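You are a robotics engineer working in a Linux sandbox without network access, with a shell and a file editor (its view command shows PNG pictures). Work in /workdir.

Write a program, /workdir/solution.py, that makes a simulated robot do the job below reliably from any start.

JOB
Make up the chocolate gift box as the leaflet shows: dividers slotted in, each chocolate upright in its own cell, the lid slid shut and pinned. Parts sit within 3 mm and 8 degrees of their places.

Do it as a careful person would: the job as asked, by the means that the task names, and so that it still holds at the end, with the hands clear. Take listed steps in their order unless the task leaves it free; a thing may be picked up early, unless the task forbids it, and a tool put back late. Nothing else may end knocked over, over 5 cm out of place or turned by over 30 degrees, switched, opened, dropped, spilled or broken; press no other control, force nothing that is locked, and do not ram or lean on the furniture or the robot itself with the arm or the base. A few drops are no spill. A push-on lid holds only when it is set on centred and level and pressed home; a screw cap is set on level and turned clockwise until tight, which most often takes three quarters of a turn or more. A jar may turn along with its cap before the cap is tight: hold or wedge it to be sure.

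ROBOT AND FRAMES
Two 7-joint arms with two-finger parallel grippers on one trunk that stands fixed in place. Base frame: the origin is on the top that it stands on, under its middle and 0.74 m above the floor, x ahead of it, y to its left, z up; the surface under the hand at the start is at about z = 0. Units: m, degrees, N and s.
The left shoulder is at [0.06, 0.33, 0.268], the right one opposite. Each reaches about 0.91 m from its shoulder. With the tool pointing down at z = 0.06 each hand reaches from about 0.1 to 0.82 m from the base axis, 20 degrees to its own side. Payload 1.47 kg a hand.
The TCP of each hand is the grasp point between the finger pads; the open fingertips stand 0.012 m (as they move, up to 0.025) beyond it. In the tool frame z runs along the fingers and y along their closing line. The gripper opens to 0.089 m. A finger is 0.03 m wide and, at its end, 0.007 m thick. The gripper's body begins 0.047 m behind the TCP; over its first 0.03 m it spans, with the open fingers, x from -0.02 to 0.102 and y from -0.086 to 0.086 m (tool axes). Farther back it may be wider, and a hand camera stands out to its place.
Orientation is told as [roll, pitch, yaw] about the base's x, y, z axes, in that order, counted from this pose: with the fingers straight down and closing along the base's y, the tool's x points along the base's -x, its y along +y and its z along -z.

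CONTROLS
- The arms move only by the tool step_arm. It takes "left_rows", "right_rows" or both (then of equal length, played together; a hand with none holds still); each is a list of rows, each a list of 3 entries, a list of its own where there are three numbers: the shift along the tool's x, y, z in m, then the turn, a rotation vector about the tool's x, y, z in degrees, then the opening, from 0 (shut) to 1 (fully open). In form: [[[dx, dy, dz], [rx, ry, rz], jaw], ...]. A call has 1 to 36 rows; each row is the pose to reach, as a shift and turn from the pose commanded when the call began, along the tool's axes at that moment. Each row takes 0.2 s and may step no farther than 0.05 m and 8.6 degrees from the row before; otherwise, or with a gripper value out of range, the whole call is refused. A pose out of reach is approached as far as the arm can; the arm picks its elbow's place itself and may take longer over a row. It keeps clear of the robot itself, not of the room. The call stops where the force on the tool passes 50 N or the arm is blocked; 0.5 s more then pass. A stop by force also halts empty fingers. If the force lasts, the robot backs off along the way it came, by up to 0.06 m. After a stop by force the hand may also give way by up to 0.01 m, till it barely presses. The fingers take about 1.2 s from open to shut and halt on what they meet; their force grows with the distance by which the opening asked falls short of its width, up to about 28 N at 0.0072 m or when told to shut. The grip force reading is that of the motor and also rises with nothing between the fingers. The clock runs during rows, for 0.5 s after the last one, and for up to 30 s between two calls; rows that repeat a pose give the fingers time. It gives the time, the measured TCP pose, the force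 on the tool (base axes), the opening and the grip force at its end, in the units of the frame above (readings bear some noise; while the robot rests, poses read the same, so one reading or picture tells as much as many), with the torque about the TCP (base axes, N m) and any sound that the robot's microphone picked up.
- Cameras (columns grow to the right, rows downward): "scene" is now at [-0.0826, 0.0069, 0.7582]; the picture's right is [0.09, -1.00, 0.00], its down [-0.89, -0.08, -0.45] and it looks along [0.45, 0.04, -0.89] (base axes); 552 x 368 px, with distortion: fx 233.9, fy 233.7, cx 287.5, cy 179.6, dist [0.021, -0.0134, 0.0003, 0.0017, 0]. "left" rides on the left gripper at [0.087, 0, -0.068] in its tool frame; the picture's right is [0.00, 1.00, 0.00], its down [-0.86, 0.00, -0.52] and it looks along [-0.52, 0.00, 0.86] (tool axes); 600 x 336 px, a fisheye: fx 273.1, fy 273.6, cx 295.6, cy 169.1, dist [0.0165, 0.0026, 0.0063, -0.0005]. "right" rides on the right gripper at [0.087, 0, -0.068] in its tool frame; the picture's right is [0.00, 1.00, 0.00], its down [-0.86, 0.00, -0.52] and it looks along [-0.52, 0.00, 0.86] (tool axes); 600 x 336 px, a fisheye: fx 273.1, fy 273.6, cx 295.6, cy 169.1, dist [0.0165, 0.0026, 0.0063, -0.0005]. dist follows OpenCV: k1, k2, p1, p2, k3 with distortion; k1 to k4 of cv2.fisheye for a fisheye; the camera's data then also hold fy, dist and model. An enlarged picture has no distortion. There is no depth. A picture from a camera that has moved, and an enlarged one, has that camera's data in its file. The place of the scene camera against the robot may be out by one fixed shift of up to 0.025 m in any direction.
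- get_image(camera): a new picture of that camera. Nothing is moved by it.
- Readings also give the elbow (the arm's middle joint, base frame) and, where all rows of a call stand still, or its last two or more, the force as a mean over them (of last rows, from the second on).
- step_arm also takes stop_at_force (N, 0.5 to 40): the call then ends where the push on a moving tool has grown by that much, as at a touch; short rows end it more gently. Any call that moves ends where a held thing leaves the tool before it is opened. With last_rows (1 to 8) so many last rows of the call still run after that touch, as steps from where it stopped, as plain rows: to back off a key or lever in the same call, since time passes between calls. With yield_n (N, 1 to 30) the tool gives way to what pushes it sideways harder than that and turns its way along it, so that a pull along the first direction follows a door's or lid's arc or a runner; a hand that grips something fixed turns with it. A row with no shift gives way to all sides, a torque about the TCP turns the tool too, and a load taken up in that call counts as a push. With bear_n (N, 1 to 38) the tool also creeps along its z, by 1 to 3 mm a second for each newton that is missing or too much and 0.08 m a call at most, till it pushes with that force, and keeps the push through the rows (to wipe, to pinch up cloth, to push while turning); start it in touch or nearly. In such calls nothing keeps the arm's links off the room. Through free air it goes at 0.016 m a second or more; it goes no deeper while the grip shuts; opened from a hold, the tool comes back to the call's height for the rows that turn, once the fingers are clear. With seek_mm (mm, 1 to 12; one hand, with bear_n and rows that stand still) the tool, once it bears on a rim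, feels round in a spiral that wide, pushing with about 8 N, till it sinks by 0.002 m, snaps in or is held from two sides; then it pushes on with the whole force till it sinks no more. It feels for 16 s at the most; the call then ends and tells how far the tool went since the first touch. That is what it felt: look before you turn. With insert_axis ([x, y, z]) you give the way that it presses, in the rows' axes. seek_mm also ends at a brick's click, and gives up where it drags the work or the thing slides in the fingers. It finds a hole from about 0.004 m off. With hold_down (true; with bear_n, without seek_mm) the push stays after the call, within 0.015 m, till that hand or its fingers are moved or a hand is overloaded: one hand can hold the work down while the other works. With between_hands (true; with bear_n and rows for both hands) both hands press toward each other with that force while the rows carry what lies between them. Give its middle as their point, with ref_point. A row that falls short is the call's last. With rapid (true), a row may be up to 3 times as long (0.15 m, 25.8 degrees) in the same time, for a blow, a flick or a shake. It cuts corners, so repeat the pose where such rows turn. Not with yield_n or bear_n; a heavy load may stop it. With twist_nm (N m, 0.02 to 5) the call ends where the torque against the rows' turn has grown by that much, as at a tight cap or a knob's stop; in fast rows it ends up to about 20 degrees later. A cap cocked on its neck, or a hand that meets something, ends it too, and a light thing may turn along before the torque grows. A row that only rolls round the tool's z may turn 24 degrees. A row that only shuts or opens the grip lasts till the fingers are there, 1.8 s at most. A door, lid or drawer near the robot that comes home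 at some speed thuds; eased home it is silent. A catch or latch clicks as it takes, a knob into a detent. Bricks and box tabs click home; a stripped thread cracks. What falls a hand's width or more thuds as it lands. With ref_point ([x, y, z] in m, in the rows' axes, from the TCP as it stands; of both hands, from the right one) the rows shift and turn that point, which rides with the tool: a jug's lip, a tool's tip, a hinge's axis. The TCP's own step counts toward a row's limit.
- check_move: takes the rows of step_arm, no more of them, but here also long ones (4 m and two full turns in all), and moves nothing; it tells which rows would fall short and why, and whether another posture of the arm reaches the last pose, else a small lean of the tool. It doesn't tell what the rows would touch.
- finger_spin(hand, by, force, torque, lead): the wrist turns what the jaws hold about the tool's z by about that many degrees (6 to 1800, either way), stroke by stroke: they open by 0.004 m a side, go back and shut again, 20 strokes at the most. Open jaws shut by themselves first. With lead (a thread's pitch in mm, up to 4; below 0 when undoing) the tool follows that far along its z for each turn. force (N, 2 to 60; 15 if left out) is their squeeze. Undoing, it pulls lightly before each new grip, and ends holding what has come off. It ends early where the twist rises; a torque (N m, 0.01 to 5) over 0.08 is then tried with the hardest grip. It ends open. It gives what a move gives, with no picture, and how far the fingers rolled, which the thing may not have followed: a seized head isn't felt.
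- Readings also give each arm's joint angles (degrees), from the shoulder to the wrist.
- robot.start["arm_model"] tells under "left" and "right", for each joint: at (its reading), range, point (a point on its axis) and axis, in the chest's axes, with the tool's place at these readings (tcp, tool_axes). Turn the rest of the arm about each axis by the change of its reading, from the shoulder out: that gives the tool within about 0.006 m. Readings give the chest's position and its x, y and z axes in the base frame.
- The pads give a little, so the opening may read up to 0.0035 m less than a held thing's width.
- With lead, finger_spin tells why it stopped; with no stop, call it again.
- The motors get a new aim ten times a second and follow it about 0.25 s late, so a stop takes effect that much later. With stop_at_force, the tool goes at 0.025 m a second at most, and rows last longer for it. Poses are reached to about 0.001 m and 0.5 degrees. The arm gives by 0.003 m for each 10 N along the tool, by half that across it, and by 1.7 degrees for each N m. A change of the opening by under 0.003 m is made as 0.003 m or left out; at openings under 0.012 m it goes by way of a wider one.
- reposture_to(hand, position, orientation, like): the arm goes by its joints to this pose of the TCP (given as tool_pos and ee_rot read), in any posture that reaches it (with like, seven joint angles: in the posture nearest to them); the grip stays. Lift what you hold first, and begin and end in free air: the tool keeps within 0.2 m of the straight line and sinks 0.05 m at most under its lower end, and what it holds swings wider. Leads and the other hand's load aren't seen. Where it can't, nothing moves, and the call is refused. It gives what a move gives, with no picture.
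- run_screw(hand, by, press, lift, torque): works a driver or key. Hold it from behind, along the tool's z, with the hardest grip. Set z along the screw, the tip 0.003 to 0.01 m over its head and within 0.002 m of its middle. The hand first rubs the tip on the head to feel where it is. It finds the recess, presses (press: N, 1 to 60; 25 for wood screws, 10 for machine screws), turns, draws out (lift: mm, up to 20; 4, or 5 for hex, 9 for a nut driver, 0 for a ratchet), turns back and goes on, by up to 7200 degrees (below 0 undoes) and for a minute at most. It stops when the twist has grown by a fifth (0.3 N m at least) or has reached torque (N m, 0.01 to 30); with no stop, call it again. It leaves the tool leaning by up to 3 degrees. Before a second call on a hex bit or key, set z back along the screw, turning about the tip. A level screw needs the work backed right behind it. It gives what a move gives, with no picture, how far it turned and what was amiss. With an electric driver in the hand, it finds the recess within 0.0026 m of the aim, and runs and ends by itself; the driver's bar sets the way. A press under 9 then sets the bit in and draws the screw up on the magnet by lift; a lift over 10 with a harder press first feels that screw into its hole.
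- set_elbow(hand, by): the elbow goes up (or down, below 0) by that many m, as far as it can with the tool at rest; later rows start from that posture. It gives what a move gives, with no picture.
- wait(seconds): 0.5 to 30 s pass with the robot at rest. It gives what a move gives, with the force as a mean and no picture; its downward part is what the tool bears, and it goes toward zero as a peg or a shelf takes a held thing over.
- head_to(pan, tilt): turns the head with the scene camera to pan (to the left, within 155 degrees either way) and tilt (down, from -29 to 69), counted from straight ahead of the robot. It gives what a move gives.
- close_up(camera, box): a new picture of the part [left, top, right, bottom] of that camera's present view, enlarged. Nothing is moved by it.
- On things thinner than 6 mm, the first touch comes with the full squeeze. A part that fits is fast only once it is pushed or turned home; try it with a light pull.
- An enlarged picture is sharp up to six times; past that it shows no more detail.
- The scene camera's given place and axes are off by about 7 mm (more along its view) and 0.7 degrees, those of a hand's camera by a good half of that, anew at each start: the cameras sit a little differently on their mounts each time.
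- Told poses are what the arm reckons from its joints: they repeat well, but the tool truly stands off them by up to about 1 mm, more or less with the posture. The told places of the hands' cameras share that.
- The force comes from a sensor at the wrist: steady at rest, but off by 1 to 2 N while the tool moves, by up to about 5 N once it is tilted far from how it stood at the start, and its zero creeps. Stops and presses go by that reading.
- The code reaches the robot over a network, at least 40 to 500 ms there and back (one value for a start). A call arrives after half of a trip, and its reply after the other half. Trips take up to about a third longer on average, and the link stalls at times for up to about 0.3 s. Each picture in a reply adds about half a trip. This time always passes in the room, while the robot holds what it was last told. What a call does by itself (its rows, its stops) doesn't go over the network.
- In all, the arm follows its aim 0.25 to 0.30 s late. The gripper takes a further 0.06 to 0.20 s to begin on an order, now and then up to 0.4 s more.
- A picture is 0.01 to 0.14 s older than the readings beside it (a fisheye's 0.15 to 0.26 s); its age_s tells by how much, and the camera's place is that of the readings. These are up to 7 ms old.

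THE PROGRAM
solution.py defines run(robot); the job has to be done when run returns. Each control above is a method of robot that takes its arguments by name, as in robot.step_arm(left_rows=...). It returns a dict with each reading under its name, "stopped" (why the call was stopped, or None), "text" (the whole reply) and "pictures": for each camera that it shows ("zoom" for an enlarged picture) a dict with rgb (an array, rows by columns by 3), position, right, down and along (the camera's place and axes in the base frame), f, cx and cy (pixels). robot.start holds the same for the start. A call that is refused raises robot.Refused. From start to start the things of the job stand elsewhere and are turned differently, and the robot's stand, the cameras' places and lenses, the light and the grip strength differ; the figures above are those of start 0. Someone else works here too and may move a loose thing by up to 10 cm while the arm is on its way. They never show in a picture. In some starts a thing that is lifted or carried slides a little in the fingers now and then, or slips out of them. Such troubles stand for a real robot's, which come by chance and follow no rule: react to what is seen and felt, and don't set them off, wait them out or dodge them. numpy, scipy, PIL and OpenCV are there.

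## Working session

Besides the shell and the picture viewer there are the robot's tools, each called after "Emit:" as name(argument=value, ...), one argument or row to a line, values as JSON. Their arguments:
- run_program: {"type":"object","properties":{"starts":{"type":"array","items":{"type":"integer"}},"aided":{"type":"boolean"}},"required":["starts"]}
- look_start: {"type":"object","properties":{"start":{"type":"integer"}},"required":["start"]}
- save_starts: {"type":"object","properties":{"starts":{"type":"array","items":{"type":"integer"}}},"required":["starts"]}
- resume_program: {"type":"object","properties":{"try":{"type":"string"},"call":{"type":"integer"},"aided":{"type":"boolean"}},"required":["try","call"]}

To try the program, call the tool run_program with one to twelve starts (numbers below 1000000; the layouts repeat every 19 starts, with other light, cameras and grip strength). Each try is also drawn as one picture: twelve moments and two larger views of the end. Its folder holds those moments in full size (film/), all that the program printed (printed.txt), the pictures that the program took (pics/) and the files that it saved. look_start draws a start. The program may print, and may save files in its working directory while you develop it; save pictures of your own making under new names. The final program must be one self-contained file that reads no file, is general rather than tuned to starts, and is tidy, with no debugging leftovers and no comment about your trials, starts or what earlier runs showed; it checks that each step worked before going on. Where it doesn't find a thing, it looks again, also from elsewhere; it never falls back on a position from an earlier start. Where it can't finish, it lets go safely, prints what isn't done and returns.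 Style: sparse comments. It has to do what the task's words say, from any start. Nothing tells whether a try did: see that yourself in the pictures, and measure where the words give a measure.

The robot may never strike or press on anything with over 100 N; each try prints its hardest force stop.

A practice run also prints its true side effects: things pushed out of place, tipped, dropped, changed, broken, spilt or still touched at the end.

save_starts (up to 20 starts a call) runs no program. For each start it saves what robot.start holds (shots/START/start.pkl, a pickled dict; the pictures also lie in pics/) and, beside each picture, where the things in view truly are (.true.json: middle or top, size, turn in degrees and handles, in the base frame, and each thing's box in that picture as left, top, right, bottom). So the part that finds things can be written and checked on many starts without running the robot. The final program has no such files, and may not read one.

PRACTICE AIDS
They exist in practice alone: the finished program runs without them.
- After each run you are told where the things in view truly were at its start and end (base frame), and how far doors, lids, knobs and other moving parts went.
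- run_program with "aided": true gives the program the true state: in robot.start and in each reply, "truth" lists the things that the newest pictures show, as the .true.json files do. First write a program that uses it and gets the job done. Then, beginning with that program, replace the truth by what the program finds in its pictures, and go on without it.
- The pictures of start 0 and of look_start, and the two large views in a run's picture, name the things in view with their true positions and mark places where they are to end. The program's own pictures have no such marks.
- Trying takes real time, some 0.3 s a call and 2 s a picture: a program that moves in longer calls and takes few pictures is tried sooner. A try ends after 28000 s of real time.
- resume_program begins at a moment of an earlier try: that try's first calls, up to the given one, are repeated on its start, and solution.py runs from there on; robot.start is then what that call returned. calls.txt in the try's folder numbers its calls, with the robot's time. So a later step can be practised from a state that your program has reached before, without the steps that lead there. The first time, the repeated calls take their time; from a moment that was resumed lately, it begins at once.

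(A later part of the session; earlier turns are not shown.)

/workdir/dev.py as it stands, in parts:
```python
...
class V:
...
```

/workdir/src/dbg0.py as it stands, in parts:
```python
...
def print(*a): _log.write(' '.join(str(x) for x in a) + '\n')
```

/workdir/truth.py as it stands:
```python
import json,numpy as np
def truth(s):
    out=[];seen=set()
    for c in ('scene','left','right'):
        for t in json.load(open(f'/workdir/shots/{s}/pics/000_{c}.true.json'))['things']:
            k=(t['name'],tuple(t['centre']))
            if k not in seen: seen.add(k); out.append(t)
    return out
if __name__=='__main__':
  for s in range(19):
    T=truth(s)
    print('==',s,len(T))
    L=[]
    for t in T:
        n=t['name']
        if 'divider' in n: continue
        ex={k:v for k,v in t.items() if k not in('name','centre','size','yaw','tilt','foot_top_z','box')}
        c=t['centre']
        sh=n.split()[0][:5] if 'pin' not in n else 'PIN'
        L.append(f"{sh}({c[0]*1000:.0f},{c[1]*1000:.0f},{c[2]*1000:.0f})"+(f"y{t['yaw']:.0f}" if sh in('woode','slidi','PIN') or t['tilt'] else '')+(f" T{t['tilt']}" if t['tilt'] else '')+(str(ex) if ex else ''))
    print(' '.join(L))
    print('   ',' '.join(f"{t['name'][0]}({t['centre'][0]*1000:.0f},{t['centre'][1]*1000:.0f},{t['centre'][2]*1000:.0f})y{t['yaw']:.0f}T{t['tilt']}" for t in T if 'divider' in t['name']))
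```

Emit:
run_program(
  starts=[0,1,2,3,5,6,7,8,10,11,13,14],
  aided=true,
)

```text
start 0: the program ran to its end; ended at 61 s after 34 calls; force stops 0; side effects: none; picture: runs/008_start0/film.png
truly, at the start (base frame, m): wooden chocolate box middle [0.369, 0.066, 0.023], turned -88.0 degrees; long divider middle [0.277, -0.309, 0.019], turned -112.0 degrees; long divider middle [0.315, -0.325, 0.019], turned -112.0 degrees; short divider middle [0.354, -0.341, 0.019], turned -112.0 degrees; short divider middle [0.393, -0.357, 0.019], turned -112.0 degrees; moss chocolate middle [0.476, 0.228, 0.013], turned -78.0 degrees; toadstool chocolate middle [0.429, 0.286, 0.026], turned -76.0 degrees; stump chocolate middle [0.292, 0.454, 0.012], turned 117.0 degrees; snowdrop chocolate middle [0.225, 0.079, 0.014], turned -142.0 degrees; acorn chocolate middle [0.408, 0.434, 0.015], turned 129.0 degrees; moss chocolate middle [0.368, 0.498, 0.013], turned -100.0 degrees; toadstool chocolate middle [0.257, 0.186, 0.014], turned -157.0 degrees; stump chocolate middle [0.185, 0.134, 0.012], turned -9.0 degrees; snowdrop chocolate middle [0.212, -0.068, 0.014], turned 24.0 degrees; sliding lid middle [0.338, -0.13, 0.009], turned -96.0 degrees; toadstool lock pin middle [0.114, 0.201, 0.006], turned 9.0 degrees
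truly, at the end (base frame, m): wooden chocolate box middle [0.369, 0.066, 0.023], turned -88.0 degrees; long divider middle [0.277, -0.309, 0.019], turned -112.0 degrees; long divider middle [0.315, -0.325, 0.019], turned -112.0 degrees; short divider middle [0.354, -0.341, 0.019], turned -112.0 degrees; short divider middle [0.393, -0.357, 0.019], turned -112.0 degrees; moss chocolate middle [0.476, 0.228, 0.013], turned -78.0 degrees; toadstool chocolate middle [0.429, 0.286, 0.026], turned -76.0 degrees; stump chocolate middle [0.292, 0.454, 0.012], turned 117.0 degrees; snowdrop chocolate middle [0.225, 0.079, 0.014], turned -142.0 degrees; acorn chocolate middle [0.408, 0.434, 0.015], turned 129.0 degrees; moss chocolate middle [0.368, 0.498, 0.013], turned -100.0 degrees; toadstool chocolate middle [0.257, 0.186, 0.014], turned -157.0 degrees; stump chocolate middle [0.185, 0.134, 0.012], turned -9.0 degrees; snowdrop chocolate middle [0.212, -0.068, 0.014], turned 24.0 degrees; sliding lid middle [0.338, -0.13, 0.009], turned -96.0 degrees; toadstool lock pin middle [0.114, 0.201, 0.006], turned 9.0 degrees

start 1: the program ran to its end; ended at 54 s after 34 calls; force stops 0; side effects: none; picture: runs/008_start1/film.png
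truly, at the start (base frame, m): wooden chocolate box middle [0.331, -0.038, 0.023], turned -93.0 degrees; long divider middle [0.35, -0.486, 0.019], turned -58.0 degrees; long divider middle [0.386, -0.463, 0.019], turned -58.0 degrees; short divider middle [0.421, -0.441, 0.019], turned -58.0 degrees; short divider middle [0.457, -0.418, 0.019], turned -58.0 degrees; moss chocolate middle [0.275, 0.324, 0.013], turned 101.0 degrees; toadstool chocolate middle [0.308, 0.391, 0.014], turned 125.0 degrees; stump chocolate middle [0.363, 0.409, 0.012], turned -64.0 degrees; snowdrop chocolate middle [0.475, 0.126, 0.014], turned -70.0 degrees; acorn chocolate middle [0.459, 0.034, 0.015], turned -160.0 degrees; moss chocolate middle [0.197, 0.209, 0.025], turned 172.0 degrees; toadstool chocolate middle [0.206, -0.042, 0.014], turned -178.0 degrees; stump chocolate middle [0.325, 0.1, 0.024], turned -149.0 degrees; snowdrop chocolate middle [0.148, 0.108, 0.011], turned 63.0 degrees; sliding lid middle [0.251, -0.25, 0.009], turned -82.0 degrees; toadstool lock pin middle [0.452, 0.184, 0.006], turned -147.0 degrees
truly, at the end (base frame, m): wooden chocolate box middle [0.331, -0.038, 0.023], turned -93.0 degrees; long divider middle [0.35, -0.486, 0.019], turned -58.0 degrees; long divider middle [0.386, -0.463, 0.019], turned -58.0 degrees; short divider middle [0.421, -0.441, 0.019], turned -58.0 degrees; short divider middle [0.457, -0.418, 0.019], turned -58.0 degrees; moss chocolate middle [0.275, 0.324, 0.013], turned 101.0 degrees; toadstool chocolate middle [0.308, 0.391, 0.014], turned 125.0 degrees; stump chocolate middle [0.363, 0.409, 0.012], turned -64.0 degrees; snowdrop chocolate middle [0.475, 0.126, 0.014], turned -70.0 degrees; acorn chocolate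 middle [0.459, 0.034, 0.015], turned -160.0 degrees; moss chocolate middle [0.197, 0.209, 0.025], turned 172.0 degrees; toadstool chocolate middle [0.206, -0.042, 0.014], turned -178.0 degrees; stump chocolate middle [0.325, 0.1, 0.024], turned -149.0 degrees; snowdrop chocolate middle [0.148, 0.108, 0.011], turned 63.0 degrees; sliding lid middle [0.251, -0.25, 0.009], turned -82.0 degrees; toadstool lock pin middle [0.452, 0.184, 0.006], turned -147.0 degrees

start 2: the program crashed; ended at 50 s after 33 calls; force stops 0; side effects: none; picture: runs/008_start2/film.png
truly, at the start (base frame, m): wooden chocolate box middle [0.289, -0.095, 0.023], turned -93.0 degrees; long divider middle [0.308, -0.494, 0.019], turned -96.0 degrees; long divider middle [0.35, -0.498, 0.019], turned -96.0 degrees; short divider middle [0.392, -0.503, 0.019], turned -96.0 degrees; short divider middle [0.434, -0.508, 0.019], turned -96.0 degrees; moss chocolate middle [0.203, 0.31, 0.013], turned -79.0 degrees; toadstool chocolate middle [0.204, 0.149, 0.026], turned -77.0 degrees; stump chocolate middle [0.191, 0.057, 0.012], turned 1.0 degrees; snowdrop chocolate middle [0.424, -0.112, 0.014], turned -131.0 degrees; acorn chocolate middle [0.296, 0.042, 0.018], turned 146.0 degrees; moss chocolate middle [0.33, 0.336, 0.013], turned 77.0 degrees; toadstool chocolate middle [0.293, 0.217, 0.026], turned -110.0 degrees; stump chocolate middle [0.383, 0.233, 0.013], turned 97.0 degrees; snowdrop chocolate middle [0.415, 0.082, 0.011], turned 99.0 degrees; sliding lid middle [0.322, -0.292, 0.009], turned -96.0 degrees; toadstool lock pin middle [0.469, 0.207, 0.006], turned 124.0 degrees
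truly, at the end (base frame, m): wooden chocolate box middle [0.289, -0.095, 0.023], turned -93.0 degrees; long divider middle [0.308, -0.494, 0.019], turned -96.0 degrees; long divider middle [0.35, -0.498, 0.019], turned -96.0 degrees; short divider middle [0.392, -0.503, 0.019], turned -96.0 degrees; short divider middle [0.434, -0.508, 0.019], turned -96.0 degrees; moss chocolate middle [0.203, 0.31, 0.013], turned -79.0 degrees; toadstool chocolate middle [0.204, 0.149, 0.026], turned -77.0 degrees; stump chocolate middle [0.191, 0.057, 0.012], turned 1.0 degrees; snowdrop chocolate middle [0.424, -0.112, 0.014], turned -131.0 degrees; acorn chocolate middle [0.296, 0.042, 0.018], turned 146.0 degrees; moss chocolate middle [0.33, 0.336, 0.013], turned 77.0 degrees; toadstool chocolate middle [0.293, 0.217, 0.026], turned -110.0 degrees; stump chocolate middle [0.383, 0.233, 0.013], turned 97.0 degrees; snowdrop chocolate middle [0.415, 0.082, 0.011], turned 99.0 degrees; sliding lid middle [0.322, -0.292, 0.009], turned -96.0 degrees; toadstool lock pin middle [0.469, 0.207, 0.006], turned 124.0 degrees
Traceback (most recent call last):
  File "solution.py", line 274, in run
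    go(L, pose([c[0]+.03, c[1] - .1, .25], tool_axes(0, -5))); shot(L, [190, 160, 400, 170], 'leaf')
    ~~^^^^^^^^^^^^^^^^^^^^^^^^^^^^^^^^^^^^^^^^^^^^^^^^^^^^^^^
  File "solution.py", line 252, in go
    q, ok = h.chain.posture(T, sw); q0 = h.q; t0 = h.robot.last['time_s']; h.swing(T, q)
                                                                           ~~~~~~~^^^^^^
  File "solution.py", line 229, in swing
    self.read(self.robot.reposture_to(hand=self.side, position=goal[:3, 3].tolist(),
              ~~~~~~~~~~~~~~~~~~~~~~~^^^^^^^^^^^^^^^^^^^^^^^^^^^^^^^^^^^^^^^^^^^^^^^
  File "solution.py", line 241, in f
    t = time.time(); r = getattr(s.r, n)(**k); s.dt = time.time() - t
                         ~~~~~~~~~~~~~~~^^^^^
Refused: it found no way there; nothing moved

start 3: the program ran to its end; ended at 68 s after 34 calls; force stops 0; side effects: none; picture: runs/008_start3/film.png
truly, at the start (base frame, m): wooden chocolate box middle [0.348, 0.058, 0.023], turned -93.0 degrees; long divider middle [0.334, -0.328, 0.019], turned -84.0 degrees; long divider middle [0.376, -0.324, 0.019], turned -84.0 degrees; short divider middle [0.417, -0.319, 0.019], turned -84.0 degrees; short divider middle [0.459, -0.315, 0.019], turned -84.0 degrees; moss chocolate middle [0.459, 0.245, 0.013], turned 46.0 degrees; toadstool chocolate middle [0.326, 0.334, 0.026], turned -143.0 degrees; stump chocolate middle [0.303, 0.213, 0.024], turned 161.0 degrees; snowdrop chocolate middle [0.456, 0.178, 0.014], turned -13.0 degrees; acorn chocolate middle [0.461, 0.084, 0.015], turned 84.0 degrees; moss chocolate middle [0.145, 0.262, 0.013], turned -113.0 degrees; toadstool chocolate middle [0.266, 0.432, 0.014], turned -133.0 degrees; stump chocolate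 middle [0.232, 0.386, 0.012], turned -179.0 degrees; snowdrop chocolate middle [0.225, 0.129, 0.014], turned 134.0 degrees; sliding lid middle [0.293, -0.131, 0.009], turned -84.0 degrees; toadstool lock pin middle [0.461, 0.309, 0.007], turned -9.0 degrees
truly, at the end (base frame, m): wooden chocolate box middle [0.348, 0.058, 0.023], turned -93.0 degrees; long divider middle [0.334, -0.328, 0.019], turned -84.0 degrees; long divider middle [0.376, -0.324, 0.019], turned -84.0 degrees; short divider middle [0.417, -0.319, 0.019], turned -84.0 degrees; short divider middle [0.459, -0.315, 0.019], turned -84.0 degrees; moss chocolate middle [0.459, 0.245, 0.013], turned 46.0 degrees; toadstool chocolate middle [0.326, 0.334, 0.026], turned -143.0 degrees; stump chocolate middle [0.303, 0.213, 0.024], turned 161.0 degrees; snowdrop chocolate middle [0.456, 0.178, 0.014], turned -13.0 degrees; acorn chocolate middle [0.461, 0.084, 0.015], turned 84.0 degrees; moss chocolate middle [0.145, 0.262, 0.013], turned -113.0 degrees; toadstool chocolate middle [0.266, 0.432, 0.014], turned -133.0 degrees; stump chocolate middle [0.232, 0.386, 0.012], turned -179.0 degrees; snowdrop chocolate middle [0.225, 0.129, 0.014], turned 134.0 degrees; sliding lid middle [0.293, -0.131, 0.009], turned -84.0 degrees; toadstool lock pin middle [0.461, 0.309, 0.007], turned -9.0 degrees

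start 5: the program ran to its end; ended at 61 s after 34 calls; force stops 0; side effects: none; picture: runs/008_start5/film.png
truly, at the start (base frame, m): wooden chocolate box middle [0.283, -0.075, 0.023], turned -85.0 degrees; long divider middle [0.364, -0.492, 0.019], turned -65.0 degrees; long divider middle [0.402, -0.474, 0.019], turned -65.0 degrees; short divider middle [0.44, -0.457, 0.019], turned -65.0 degrees; short divider middle [0.478, -0.439, 0.019], turned -65.0 degrees; moss chocolate middle [0.399, 0.242, 0.013], turned -108.0 degrees; toadstool chocolate middle [0.41, 0.18, 0.014], turned -115.0 degrees; stump chocolate middle [0.187, 0.19, 0.012], turned -107.0 degrees; snowdrop chocolate middle [0.403, 0.019, 0.011], turned 48.0 degrees; acorn chocolate middle [0.157, -0.028, 0.015], turned 146.0 degrees; moss chocolate middle [0.355, 0.191, 0.025], turned -36.0 degrees; toadstool chocolate middle [0.347, 0.364, 0.014], turned -169.0 degrees; stump chocolate middle [0.407, -0.172, 0.012], turned 124.0 degrees; snowdrop chocolate middle [0.151, -0.186, 0.014], turned -172.0 degrees; sliding lid middle [0.295, -0.26, 0.009], turned -93.0 degrees; toadstool lock pin middle [0.117, 0.223, 0.006], turned -79.0 degrees
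truly, at the end (base frame, m): wooden chocolate box middle [0.283, -0.075, 0.023], turned -85.0 degrees; long divider middle [0.364, -0.492, 0.019], turned -65.0 degrees; long divider middle [0.402, -0.474, 0.019], turned -65.0 degrees; short divider middle [0.44, -0.457, 0.019], turned -65.0 degrees; short divider middle [0.478, -0.439, 0.019], turned -65.0 degrees; moss chocolate middle [0.399, 0.242, 0.013], turned -108.0 degrees; toadstool chocolate middle [0.41, 0.18, 0.014], turned -115.0 degrees; stump chocolate middle [0.187, 0.19, 0.012], turned -107.0 degrees; snowdrop chocolate middle [0.403, 0.019, 0.011], turned 48.0 degrees; acorn chocolate middle [0.157, -0.028, 0.015], turned 146.0 degrees; moss chocolate middle [0.355, 0.191, 0.025], turned -36.0 degrees; toadstool chocolate middle [0.347, 0.364, 0.014], turned -169.0 degrees; stump chocolate middle [0.407, -0.172, 0.012], turned 124.0 degrees; snowdrop chocolate middle [0.151, -0.186, 0.014], turned -172.0 degrees; sliding lid middle [0.295, -0.26, 0.009], turned -93.0 degrees; toadstool lock pin middle [0.117, 0.223, 0.006], turned -79.0 degrees

start 6: the program ran to its end; ended at 58 s after 34 calls; force stops 0; side effects: none; picture: runs/008_start6/film.png
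truly, at the start (base frame, m): wooden chocolate box middle [0.365, -0.025, 0.023], turned -94.0 degrees; long divider middle [0.188, -0.44, 0.019], turned -62.0 degrees; long divider middle [0.225, -0.42, 0.019], turned -62.0 degrees; short divider middle [0.262, -0.4, 0.019], turned -62.0 degrees; short divider middle [0.299, -0.38, 0.019], turned -62.0 degrees; moss chocolate middle [0.404, 0.331, 0.013], turned 59.0 degrees; toadstool chocolate middle [0.245, 0.22, 0.014], turned 90.0 degrees; stump chocolate middle [0.235, 0.029, 0.012], turned 116.0 degrees; snowdrop chocolate middle [0.361, 0.235, 0.026], turned -6.0 degrees; acorn chocolate middle [0.308, 0.242, 0.027], turned 119.0 degrees; moss chocolate middle [0.245, 0.102, 0.013], turned 1.0 degrees; toadstool chocolate middle [0.461, 0.1, 0.014], turned -174.0 degrees; stump chocolate middle [0.38, 0.409, 0.012], turned 33.0 degrees; snowdrop chocolate middle [0.473, 0.266, 0.014], turned 150.0 degrees; sliding lid middle [0.243, -0.205, 0.009], turned -89.0 degrees; toadstool lock pin middle [0.302, 0.387, 0.006], turned 107.0 degrees
truly, at the end (base frame, m): wooden chocolate box middle [0.365, -0.025, 0.023], turned -94.0 degrees; long divider middle [0.188, -0.44, 0.019], turned -62.0 degrees; long divider middle [0.225, -0.42, 0.019], turned -62.0 degrees; short divider middle [0.262, -0.4, 0.019], turned -62.0 degrees; short divider middle [0.299, -0.38, 0.019], turned -62.0 degrees; moss chocolate middle [0.404, 0.331, 0.013], turned 59.0 degrees; toadstool chocolate middle [0.245, 0.22, 0.014], turned 90.0 degrees; stump chocolate middle [0.235, 0.029, 0.012], turned 116.0 degrees; snowdrop chocolate middle [0.361, 0.235, 0.026], turned -6.0 degrees; acorn chocolate middle [0.308, 0.242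, 0.027], turned 119.0 degrees; moss chocolate middle [0.245, 0.102, 0.013], turned 1.0 degrees; toadstool chocolate middle [0.461, 0.1, 0.014], turned -174.0 degrees; stump chocolate middle [0.38, 0.409, 0.012], turned 33.0 degrees; snowdrop chocolate middle [0.473, 0.266, 0.014], turned 150.0 degrees; sliding lid middle [0.243, -0.205, 0.009], turned -89.0 degrees; toadstool lock pin middle [0.302, 0.387, 0.006], turned 107.0 degrees

start 7: the program ran to its end; ended at 54 s after 34 calls; force stops 0; side effects: none; picture: runs/008_start7/film.png
truly, at the start (base frame, m): wooden chocolate box middle [0.368, -0.041, 0.023], turned -91.0 degrees; long divider middle [0.313, -0.453, 0.019], turned -79.0 degrees; long divider middle [0.354, -0.445, 0.019], turned -79.0 degrees; short divider middle [0.395, -0.437, 0.019], turned -79.0 degrees; short divider middle [0.437, -0.429, 0.019], turned -79.0 degrees; moss chocolate middle [0.24, 0.119, 0.013], turned 167.0 degrees; toadstool chocolate middle [0.463, 0.243, 0.014], turned -46.0 degrees; stump chocolate middle [0.199, 0.276, 0.012], turned 124.0 degrees; snowdrop chocolate middle [0.425, 0.292, 0.014], turned -7.0 degrees; acorn chocolate middle [0.218, 0.025, 0.015], turned 149.0 degrees; moss chocolate middle [0.445, 0.346, 0.013], turned -162.0 degrees; toadstool chocolate middle [0.384, 0.397, 0.014], turned 41.0 degrees; stump chocolate middle [0.253, 0.361, 0.012], turned -110.0 degrees; snowdrop chocolate middle [0.47, 0.075, 0.014], turned 155.0 degrees; sliding lid middle [0.394, -0.241, 0.009], turned -68.0 degrees; toadstool lock pin middle [0.357, 0.3, 0.006], turned 76.0 degrees
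truly, at the end (base frame, m): wooden chocolate box middle [0.368, -0.041, 0.023], turned -91.0 degrees; long divider middle [0.313, -0.453, 0.019], turned -79.0 degrees; long divider middle [0.354, -0.445, 0.019], turned -79.0 degrees; short divider middle [0.395, -0.437, 0.019], turned -79.0 degrees; short divider middle [0.437, -0.429, 0.019], turned -79.0 degrees; moss chocolate middle [0.24, 0.119, 0.013], turned 167.0 degrees; toadstool chocolate middle [0.463, 0.243, 0.014], turned -46.0 degrees; stump chocolate middle [0.199, 0.276, 0.012], turned 124.0 degrees; snowdrop chocolate middle [0.425, 0.292, 0.014], turned -7.0 degrees; acorn chocolate middle [0.218, 0.025, 0.015], turned 149.0 degrees; moss chocolate middle [0.445, 0.346, 0.013], turned -162.0 degrees; toadstool chocolate middle [0.384, 0.397, 0.014], turned 41.0 degrees; stump chocolate middle [0.253, 0.361, 0.012], turned -110.0 degrees; snowdrop chocolate middle [0.47, 0.075, 0.014], turned 155.0 degrees; sliding lid middle [0.394, -0.241, 0.009], turned -68.0 degrees; toadstool lock pin middle [0.357, 0.3, 0.006], turned 76.0 degrees

start 8: the program ran to its end; ended at 54 s after 34 calls; force stops 0; side effects: none; picture: runs/008_start8/film.png
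truly, at the start (base frame, m): wooden chocolate box middle [0.373, -0.045, 0.023], turned -90.0 degrees; long divider middle [0.186, -0.418, 0.019], turned -76.0 degrees; long divider middle [0.226, -0.408, 0.019], turned -76.0 degrees; short divider middle [0.267, -0.398, 0.019], turned -76.0 degrees; short divider middle [0.308, -0.387, 0.019], turned -76.0 degrees; moss chocolate middle [0.309, 0.131, 0.025], turned -132.0 degrees; toadstool chocolate middle [0.476, 0.168, 0.014], turned 121.0 degrees; stump chocolate middle [0.357, 0.402, 0.012], turned -97.0 degrees; snowdrop chocolate middle [0.474, 0.083, 0.014], turned -68.0 degrees; acorn chocolate middle [0.205, -0.063, 0.015], turned -93.0 degrees; moss chocolate middle [0.322, 0.219, 0.025], turned 179.0 degrees; toadstool chocolate middle [0.279, 0.35, 0.014], turned -63.0 degrees; stump chocolate middle [0.468, 0.296, 0.012], turned -15.0 degrees; snowdrop chocolate middle [0.238, 0.25, 0.014], turned -20.0 degrees; sliding lid middle [0.335, -0.225, 0.009], turned -90.0 degrees; toadstool lock pin middle [0.4, 0.374, 0.03], turned -16.0 degrees
truly, at the end (base frame, m): wooden chocolate box middle [0.373, -0.045, 0.023], turned -90.0 degrees; long divider middle [0.186, -0.418, 0.019], turned -76.0 degrees; long divider middle [0.226, -0.408, 0.019], turned -76.0 degrees; short divider middle [0.267, -0.398, 0.019], turned -76.0 degrees; short divider middle [0.308, -0.387, 0.019], turned -76.0 degrees; moss chocolate middle [0.309, 0.131, 0.025], turned -132.0 degrees; toadstool chocolate middle [0.476, 0.168, 0.014], turned 121.0 degrees; stump chocolate middle [0.357, 0.402, 0.012], turned -97.0 degrees; snowdrop chocolate middle [0.474, 0.083, 0.014], turned -68.0 degrees; acorn chocolate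 middle [0.205, -0.063, 0.015], turned -93.0 degrees; moss chocolate middle [0.322, 0.219, 0.025], turned 179.0 degrees; toadstool chocolate middle [0.279, 0.35, 0.014], turned -63.0 degrees; stump chocolate middle [0.468, 0.296, 0.012], turned -15.0 degrees; snowdrop chocolate middle [0.238, 0.25, 0.014], turned -20.0 degrees; sliding lid middle [0.335, -0.225, 0.009], turned -90.0 degrees; toadstool lock pin middle [0.4, 0.374, 0.03], turned -16.0 degrees

start 10: the program ran to its end; ended at 54 s after 34 calls; force stops 0; side effects: none; picture: runs/008_start10/film.png
truly, at the start (base frame, m): wooden chocolate box middle [0.348, -0.026, 0.023], turned -90.0 degrees; long divider middle [0.343, -0.468, 0.019], turned -61.0 degrees; long divider middle [0.379, -0.448, 0.019], turned -61.0 degrees; short divider middle [0.416, -0.428, 0.019], turned -61.0 degrees; short divider middle [0.453, -0.407, 0.019], turned -61.0 degrees; moss chocolate middle [0.46, 0.122, 0.013], turned 139.0 degrees; toadstool chocolate middle [0.422, 0.327, 0.014], turned 117.0 degrees; stump chocolate middle [0.453, -0.025, 0.012], turned 4.0 degrees; snowdrop chocolate middle [0.488, 0.23, 0.014], turned -77.0 degrees; acorn chocolate middle [0.285, 0.383, 0.015], turned -127.0 degrees; moss chocolate middle [0.466, 0.027, 0.013], turned -29.0 degrees; toadstool chocolate middle [0.405, 0.068, 0.013], turned -175.0 degrees; stump chocolate middle [0.357, 0.267, 0.024], turned -54.0 degrees; snowdrop chocolate middle [0.221, 0.266, 0.014], turned -78.0 degrees; sliding lid middle [0.397, -0.244, 0.009], turned -87.0 degrees; toadstool lock pin middle [0.211, -0.033, 0.006], turned -145.0 degrees
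truly, at the end (base frame, m): wooden chocolate box middle [0.348, -0.026, 0.023], turned -90.0 degrees; long divider middle [0.343, -0.468, 0.019], turned -61.0 degrees; long divider middle [0.379, -0.448, 0.019], turned -61.0 degrees; short divider middle [0.416, -0.428, 0.019], turned -61.0 degrees; short divider middle [0.453, -0.407, 0.019], turned -61.0 degrees; moss chocolate middle [0.46, 0.122, 0.013], turned 139.0 degrees; toadstool chocolate middle [0.422, 0.327, 0.014], turned 117.0 degrees; stump chocolate middle [0.453, -0.025, 0.012], turned 4.0 degrees; snowdrop chocolate middle [0.488, 0.23, 0.014], turned -77.0 degrees; acorn chocolate middle [0.285, 0.383, 0.015], turned -127.0 degrees; moss chocolate middle [0.466, 0.027, 0.013], turned -29.0 degrees; toadstool chocolate middle [0.405, 0.068, 0.013], turned -175.0 degrees; stump chocolate middle [0.357, 0.267, 0.024], turned -54.0 degrees; snowdrop chocolate middle [0.221, 0.266, 0.014], turned -78.0 degrees; sliding lid middle [0.397, -0.244, 0.009], turned -87.0 degrees; toadstool lock pin middle [0.211, -0.033, 0.006], turned -145.0 degrees

start 11: the program crashed; ended at 48 s after 33 calls; force stops 0; side effects: none; picture: runs/008_start11/film.png
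truly, at the start (base frame, m): wooden chocolate box middle [0.278, -0.129, 0.023], turned -98.0 degrees; long divider middle [0.143, -0.546, 0.019], turned -68.0 degrees; long divider middle [0.182, -0.53, 0.019], turned -68.0 degrees; short divider middle [0.221, -0.514, 0.019], turned -68.0 degrees; short divider middle [0.259, -0.498, 0.019], turned -68.0 degrees; moss chocolate middle [0.238, 0.313, 0.013], turned 18.0 degrees; toadstool chocolate middle [0.348, 0.054, 0.014], turned 21.0 degrees; stump chocolate middle [0.271, 0.132, 0.024], turned 100.0 degrees; snowdrop chocolate middle [0.126, 0.178, 0.014], turned 135.0 degrees; acorn chocolate middle [0.101, -0.092, 0.015], turned -31.0 degrees; moss chocolate middle [0.141, -0.174, 0.013], turned -169.0 degrees; toadstool chocolate middle [0.318, -0.033, 0.013], turned -4.0 degrees; stump chocolate middle [0.363, 0.198, 0.012], turned -167.0 degrees; snowdrop chocolate middle [0.191, 0.15, 0.026], turned 27.0 degrees; sliding lid middle [0.242, -0.328, 0.009], turned -97.0 degrees; toadstool lock pin middle [0.324, 0.358, 0.006], turned -151.0 degrees
truly, at the end (base frame, m): wooden chocolate box middle [0.278, -0.129, 0.023], turned -98.0 degrees; long divider middle [0.143, -0.546, 0.019], turned -68.0 degrees; long divider middle [0.182, -0.53, 0.019], turned -68.0 degrees; short divider middle [0.221, -0.514, 0.019], turned -68.0 degrees; short divider middle [0.259, -0.498, 0.019], turned -68.0 degrees; moss chocolate middle [0.238, 0.313, 0.013], turned 18.0 degrees; toadstool chocolate middle [0.348, 0.054, 0.014], turned 21.0 degrees; stump chocolate middle [0.271, 0.132, 0.024], turned 100.0 degrees; snowdrop chocolate middle [0.126, 0.178, 0.014], turned 135.0 degrees; acorn chocolate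 middle [0.101, -0.092, 0.015], turned -31.0 degrees; moss chocolate middle [0.141, -0.174, 0.013], turned -169.0 degrees; toadstool chocolate middle [0.318, -0.033, 0.013], turned -4.0 degrees; stump chocolate middle [0.363, 0.198, 0.012], turned -167.0 degrees; snowdrop chocolate middle [0.191, 0.15, 0.026], turned 27.0 degrees; sliding lid middle [0.242, -0.328, 0.009], turned -97.0 degrees; toadstool lock pin middle [0.324, 0.358, 0.006], turned -151.0 degrees
Traceback (most recent call last):
  File "solution.py", line 274, in run
    go(L, pose([c[0]+.03, c[1] - .1, .25], tool_axes(0, -5))); shot(L, [190, 160, 400, 170], 'leaf')
    ~~^^^^^^^^^^^^^^^^^^^^^^^^^^^^^^^^^^^^^^^^^^^^^^^^^^^^^^^
  File "solution.py", line 252, in go
    q, ok = h.chain.posture(T, sw); q0 = h.q; t0 = h.robot.last['time_s']; h.swing(T, q)
                                                                           ~~~~~~~^^^^^^
  File "solution.py", line 229, in swing
    self.read(self.robot.reposture_to(hand=self.side, position=goal[:3, 3].tolist(),
              ~~~~~~~~~~~~~~~~~~~~~~~^^^^^^^^^^^^^^^^^^^^^^^^^^^^^^^^^^^^^^^^^^^^^^^
  File "solution.py", line 241, in f
    t = time.time(); r = getattr(s.r, n)(**k); s.dt = time.time() - t
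                         ~~~~~~~~~~~~~~~^^^^^
Refused: it found no way there; nothing moved

start 13: the program crashed; ended at 41 s after 27 calls; force stops 0; side effects: none; picture: runs/008_start13/film.png
truly, at the start (base frame, m): wooden chocolate box middle [0.301, -0.231, 0.023], turned -90.0 degrees; long divider middle [0.296, -0.599, 0.019], turned -101.0 degrees; long divider middle [0.337, -0.607, 0.019], turned -101.0 degrees; short divider middle [0.378, -0.615, 0.019], turned -101.0 degrees; short divider middle [0.419, -0.623, 0.019], turned -101.0 degrees; moss chocolate middle [0.214, 0.049, 0.025], turned 9.0 degrees; toadstool chocolate middle [0.35, 0.19, 0.014], turned 10.0 degrees; stump chocolate middle [0.418, -0.103, 0.012], turned -91.0 degrees; snowdrop chocolate middle [0.169, -0.311, 0.014], turned 77.0 degrees; acorn chocolate middle [0.144, -0.243, 0.015], turned -50.0 degrees; moss chocolate middle [0.417, 0.129, 0.013], turned -6.0 degrees; toadstool chocolate middle [0.209, 0.139, 0.014], turned -46.0 degrees; stump chocolate middle [0.418, 0.0, 0.012], turned -105.0 degrees; snowdrop chocolate middle [0.368, 0.036, 0.026], turned -171.0 degrees; sliding lid middle [0.317, -0.422, 0.009], turned -99.0 degrees; toadstool lock pin middle [0.267, 0.195, 0.006], turned 49.0 degrees
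truly, at the end (base frame, m): wooden chocolate box middle [0.301, -0.231, 0.023], turned -90.0 degrees; long divider middle [0.296, -0.599, 0.019], turned -101.0 degrees; long divider middle [0.337, -0.607, 0.019], turned -101.0 degrees; short divider middle [0.378, -0.615, 0.019], turned -101.0 degrees; short divider middle [0.419, -0.623, 0.019], turned -101.0 degrees; moss chocolate middle [0.214, 0.049, 0.025], turned 9.0 degrees; toadstool chocolate middle [0.35, 0.19, 0.014], turned 10.0 degrees; stump chocolate middle [0.418, -0.103, 0.012], turned -91.0 degrees; snowdrop chocolate middle [0.169, -0.311, 0.014], turned 77.0 degrees; acorn chocolate middle [0.144, -0.243, 0.015], turned -50.0 degrees; moss chocolate middle [0.417, 0.129, 0.013], turned -6.0 degrees; toadstool chocolate middle [0.209, 0.139, 0.014], turned -46.0 degrees; stump chocolate middle [0.418, 0.0, 0.012], turned -105.0 degrees; snowdrop chocolate middle [0.368, 0.036, 0.026], turned -171.0 degrees; sliding lid middle [0.317, -0.422, 0.009], turned -99.0 degrees; toadstool lock pin middle [0.267, 0.195, 0.006], turned 49.0 degrees
Traceback (most recent call last):
  File "solution.py", line 272, in run
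    go(h, look_pose(c, .30, az + d, lean)); h.rest(); shot(h, [180, 160, 411, 170], f'box_{h.side}{k}')
    ~~^^^^^^^^^^^^^^^^^^^^^^^^^^^^^^^^^^^^
  File "solution.py", line 252, in go
    q, ok = h.chain.posture(T, sw); q0 = h.q; t0 = h.robot.last['time_s']; h.swing(T, q)
                                                                           ~~~~~~~^^^^^^
  File "solution.py", line 229, in swing
    self.read(self.robot.reposture_to(hand=self.side, position=goal[:3, 3].tolist(),
              ~~~~~~~~~~~~~~~~~~~~~~~^^^^^^^^^^^^^^^^^^^^^^^^^^^^^^^^^^^^^^^^^^^^^^^
  File "solution.py", line 241, in f
    t = time.time(); r = getattr(s.r, n)(**k); s.dt = time.time() - t
                         ~~~~~~~~~~~~~~~^^^^^
Refused: it found no way there; nothing moved

start 14: the program ran to its end; ended at 56 s after 34 calls; force stops 0; side effects: none; picture: runs/008_start14/film.png
truly, at the start (base frame, m): wooden chocolate box middle [0.347, 0.057, 0.023], turned -91.0 degrees; long divider middle [0.325, -0.32, 0.019], turned -110.0 degrees; long divider middle [0.364, -0.334, 0.019], turned -110.0 degrees; short divider middle [0.404, -0.348, 0.019], turned -110.0 degrees; short divider middle [0.443, -0.362, 0.019], turned -110.0 degrees; moss chocolate middle [0.309, 0.425, 0.014], turned 93.0 degrees; toadstool chocolate middle [0.469, 0.052, 0.014], turned 30.0 degrees; stump chocolate middle [0.264, 0.403, 0.012], turned 1.0 degrees; snowdrop chocolate middle [0.474, 0.166, 0.014], turned 179.0 degrees; acorn chocolate middle [0.312, 0.212, 0.027], turned -135.0 degrees; moss chocolate middle [0.462, 0.249, 0.013], turned -86.0 degrees; toadstool chocolate middle [0.37, 0.507, 0.014], turned 141.0 degrees; stump chocolate middle [0.231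, 0.1, 0.012], turned -175.0 degrees; snowdrop chocolate middle [0.229, 0.233, 0.011], turned 41.0 degrees; sliding lid middle [0.392, -0.13, 0.009], turned -78.0 degrees; toadstool lock pin middle [0.185, 0.39, 0.006], turned 16.0 degrees
truly, at the end (base frame, m): wooden chocolate box middle [0.347, 0.057, 0.023], turned -91.0 degrees; long divider middle [0.325, -0.32, 0.019], turned -110.0 degrees; long divider middle [0.364, -0.334, 0.019], turned -110.0 degrees; short divider middle [0.404, -0.348, 0.019], turned -110.0 degrees; short divider middle [0.443, -0.362, 0.019], turned -110.0 degrees; moss chocolate middle [0.31, 0.425, 0.014], turned 93.0 degrees; toadstool chocolate middle [0.469, 0.052, 0.014], turned 30.0 degrees; stump chocolate middle [0.264, 0.403, 0.012], turned 1.0 degrees; snowdrop chocolate middle [0.474, 0.166, 0.014], turned 179.0 degrees; acorn chocolate middle [0.312, 0.212, 0.027], turned -135.0 degrees; moss chocolate middle [0.462, 0.249, 0.013], turned -86.0 degrees; toadstool chocolate middle [0.37, 0.507, 0.014], turned 141.0 degrees; stump chocolate middle [0.231, 0.1, 0.012], turned -175.0 degrees; snowdrop chocolate middle [0.229, 0.233, 0.011], turned 41.0 degrees; sliding lid middle [0.392, -0.13, 0.009], turned -78.0 degrees; toadstool lock pin middle [0.185, 0.39, 0.006], turned 16.0 degrees
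```

```bash
cd /workdir; grep -l "stopped\|blocked" runs/008*/log.txt
```

```text
(no output)
```

```bash
cd /workdir && cat > m4.py <<'E'
from dev import *
from truth import truth
import os
ims=[]
for d in sorted(glob.glob('runs/00[78]_start*')):
    if not os.path.exists(d+'/leaf.pkl'): continue
    v=V(d+'/leaf.pkl'); ref=cv2.imread('runs/003_start3/leaf1.png')[::-1,::-1]
    S=cv2.SIFT_create(contrastThreshold=.01); a=S.detectAndCompute(ref[:280,:400].copy(),None); b=S.detectAndCompute(v.rgb[:,:,::-1].copy(),None)
    m=[p for p,q in cv2.BFMatcher().knnMatch(a[1],b[1],k=2) if p.distance<.8*q.distance]
    H,_=cv2.findHomography(np.float32([b[0][p.trainIdx].pt for p in m]),np.float32([a[0][p.queryIdx].pt for p in m]),cv2.RANSAC,3)
    ims.append(cv2.warpPerspective(v.rgb[:,:,::-1],H,(400,280))[60:210,215:365])
while len(ims)%6: ims.append(ims[0]*0)
cv2.imwrite('tmp/a.png',np.vstack([np.hstack(ims[i:i+6]) for i in range(0,len(ims),6)]))
for d in sorted(glob.glob('runs/00[78]_start*'))[:9]:
    o=[]
    for n in('sv0','sv1','box_right1','sv2','sv3','box_left1'):
        if not os.path.exists(f'{d}/{n}.pkl'): continue
        c=V(f'{d}/{n}.pkl').rgb.reshape(-1,3).astype(float); l=np.log(c+3); br=l[:,2]-l[:,0]; m=(br>np.percentile(br,95)-.15)&(c.sum(1)>120); t=np.median(l[m],0)
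        o.append('%3.0f %5.2f %5.2f'%(np.exp(t[1]),np.median(l[m,0]-l[m,1]),np.median(l[m,2]-l[m,1])))
    print(d[-7:],' | '.join(o))
E
python3 m4.py; python3 - <<'E'
import pickle
p,_,t=pickle.load(open('/workdir/runs/008_start14/sv2.pkl','rb')); print(type(t)); print(t[:1],t[-2:])
E
```

```text
start16 122 -0.05  0.11 | 110 -0.05  0.11 | 110 -0.04  0.11 | 135 -0.06  0.09 | 129 -0.06  0.09 | 100 -0.05  0.07
_start4 124 -0.04  0.06 | 105 -0.03  0.06 | 109 -0.03  0.06 | 133 -0.07  0.07 | 124 -0.07  0.07 |  97 -0.06  0.06
_start9 100 -0.05  0.08 |  97 -0.05  0.08 |  85 -0.04  0.07 | 110 -0.04  0.06 | 123 -0.04  0.06 |  84 -0.04  0.05
_start0 111 -0.06  0.05 | 119 -0.06  0.05 | 134 -0.06  0.05 | 134 -0.06  0.07 | 146 -0.06  0.08 | 123 -0.05  0.06
_start1 107 -0.06  0.09 | 116 -0.06  0.09 | 108 -0.06  0.09 | 129 -0.06  0.08 | 141 -0.07  0.08 | 111 -0.05  0.07
start10 118 -0.09  0.07 | 113 -0.09  0.07 | 114 -0.09  0.06 | 146 -0.11  0.08 | 162 -0.11  0.08 | 126 -0.10  0.07
start11 137 -0.13  0.13 | 129 -0.13  0.13 | 131 -0.13  0.12 | 114 -0.08  0.11 | 129 -0.08  0.11 |  98 -0.06  0.09
start13 126 -0.05  0.07 | 127 -0.05  0.07 | 121 -0.04  0.06 | 139 -0.03  0.08 | 148 -0.03  0.08
start14 133 -0.07  0.06 | 138 -0.07  0.06 | 125 -0.07  0.06 | 164 -0.08  0.06 | 175 -0.08  0.06 | 156 -0.07  0.05
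<class 'list'>
[{'name': 'wooden chocolate box', 'centre': [0.347, 0.057, 0.023], 'size': [0.16, 0.151, 0.046], 'yaw': -91.0, 'tilt': 0, 'foot_top_z': [0.0, 0.046]}] [{'name': 'sliding lid', 'centre': [0.392, -0.13, 0.009], 'size': [0.156, 0.142, 0.018], 'yaw': -78.0, 'tilt': 0, 'foot_top_z': [0.0, 0.018]}, {'name': 'toadstool lock pin', 'centre': [0.185, 0.39, 0.006], 'size': [0.018, 0.018, 0.048], 'yaw': 16.0, 'tilt': 78, 'foot_top_z': [-0.009, 0.022]}]
```

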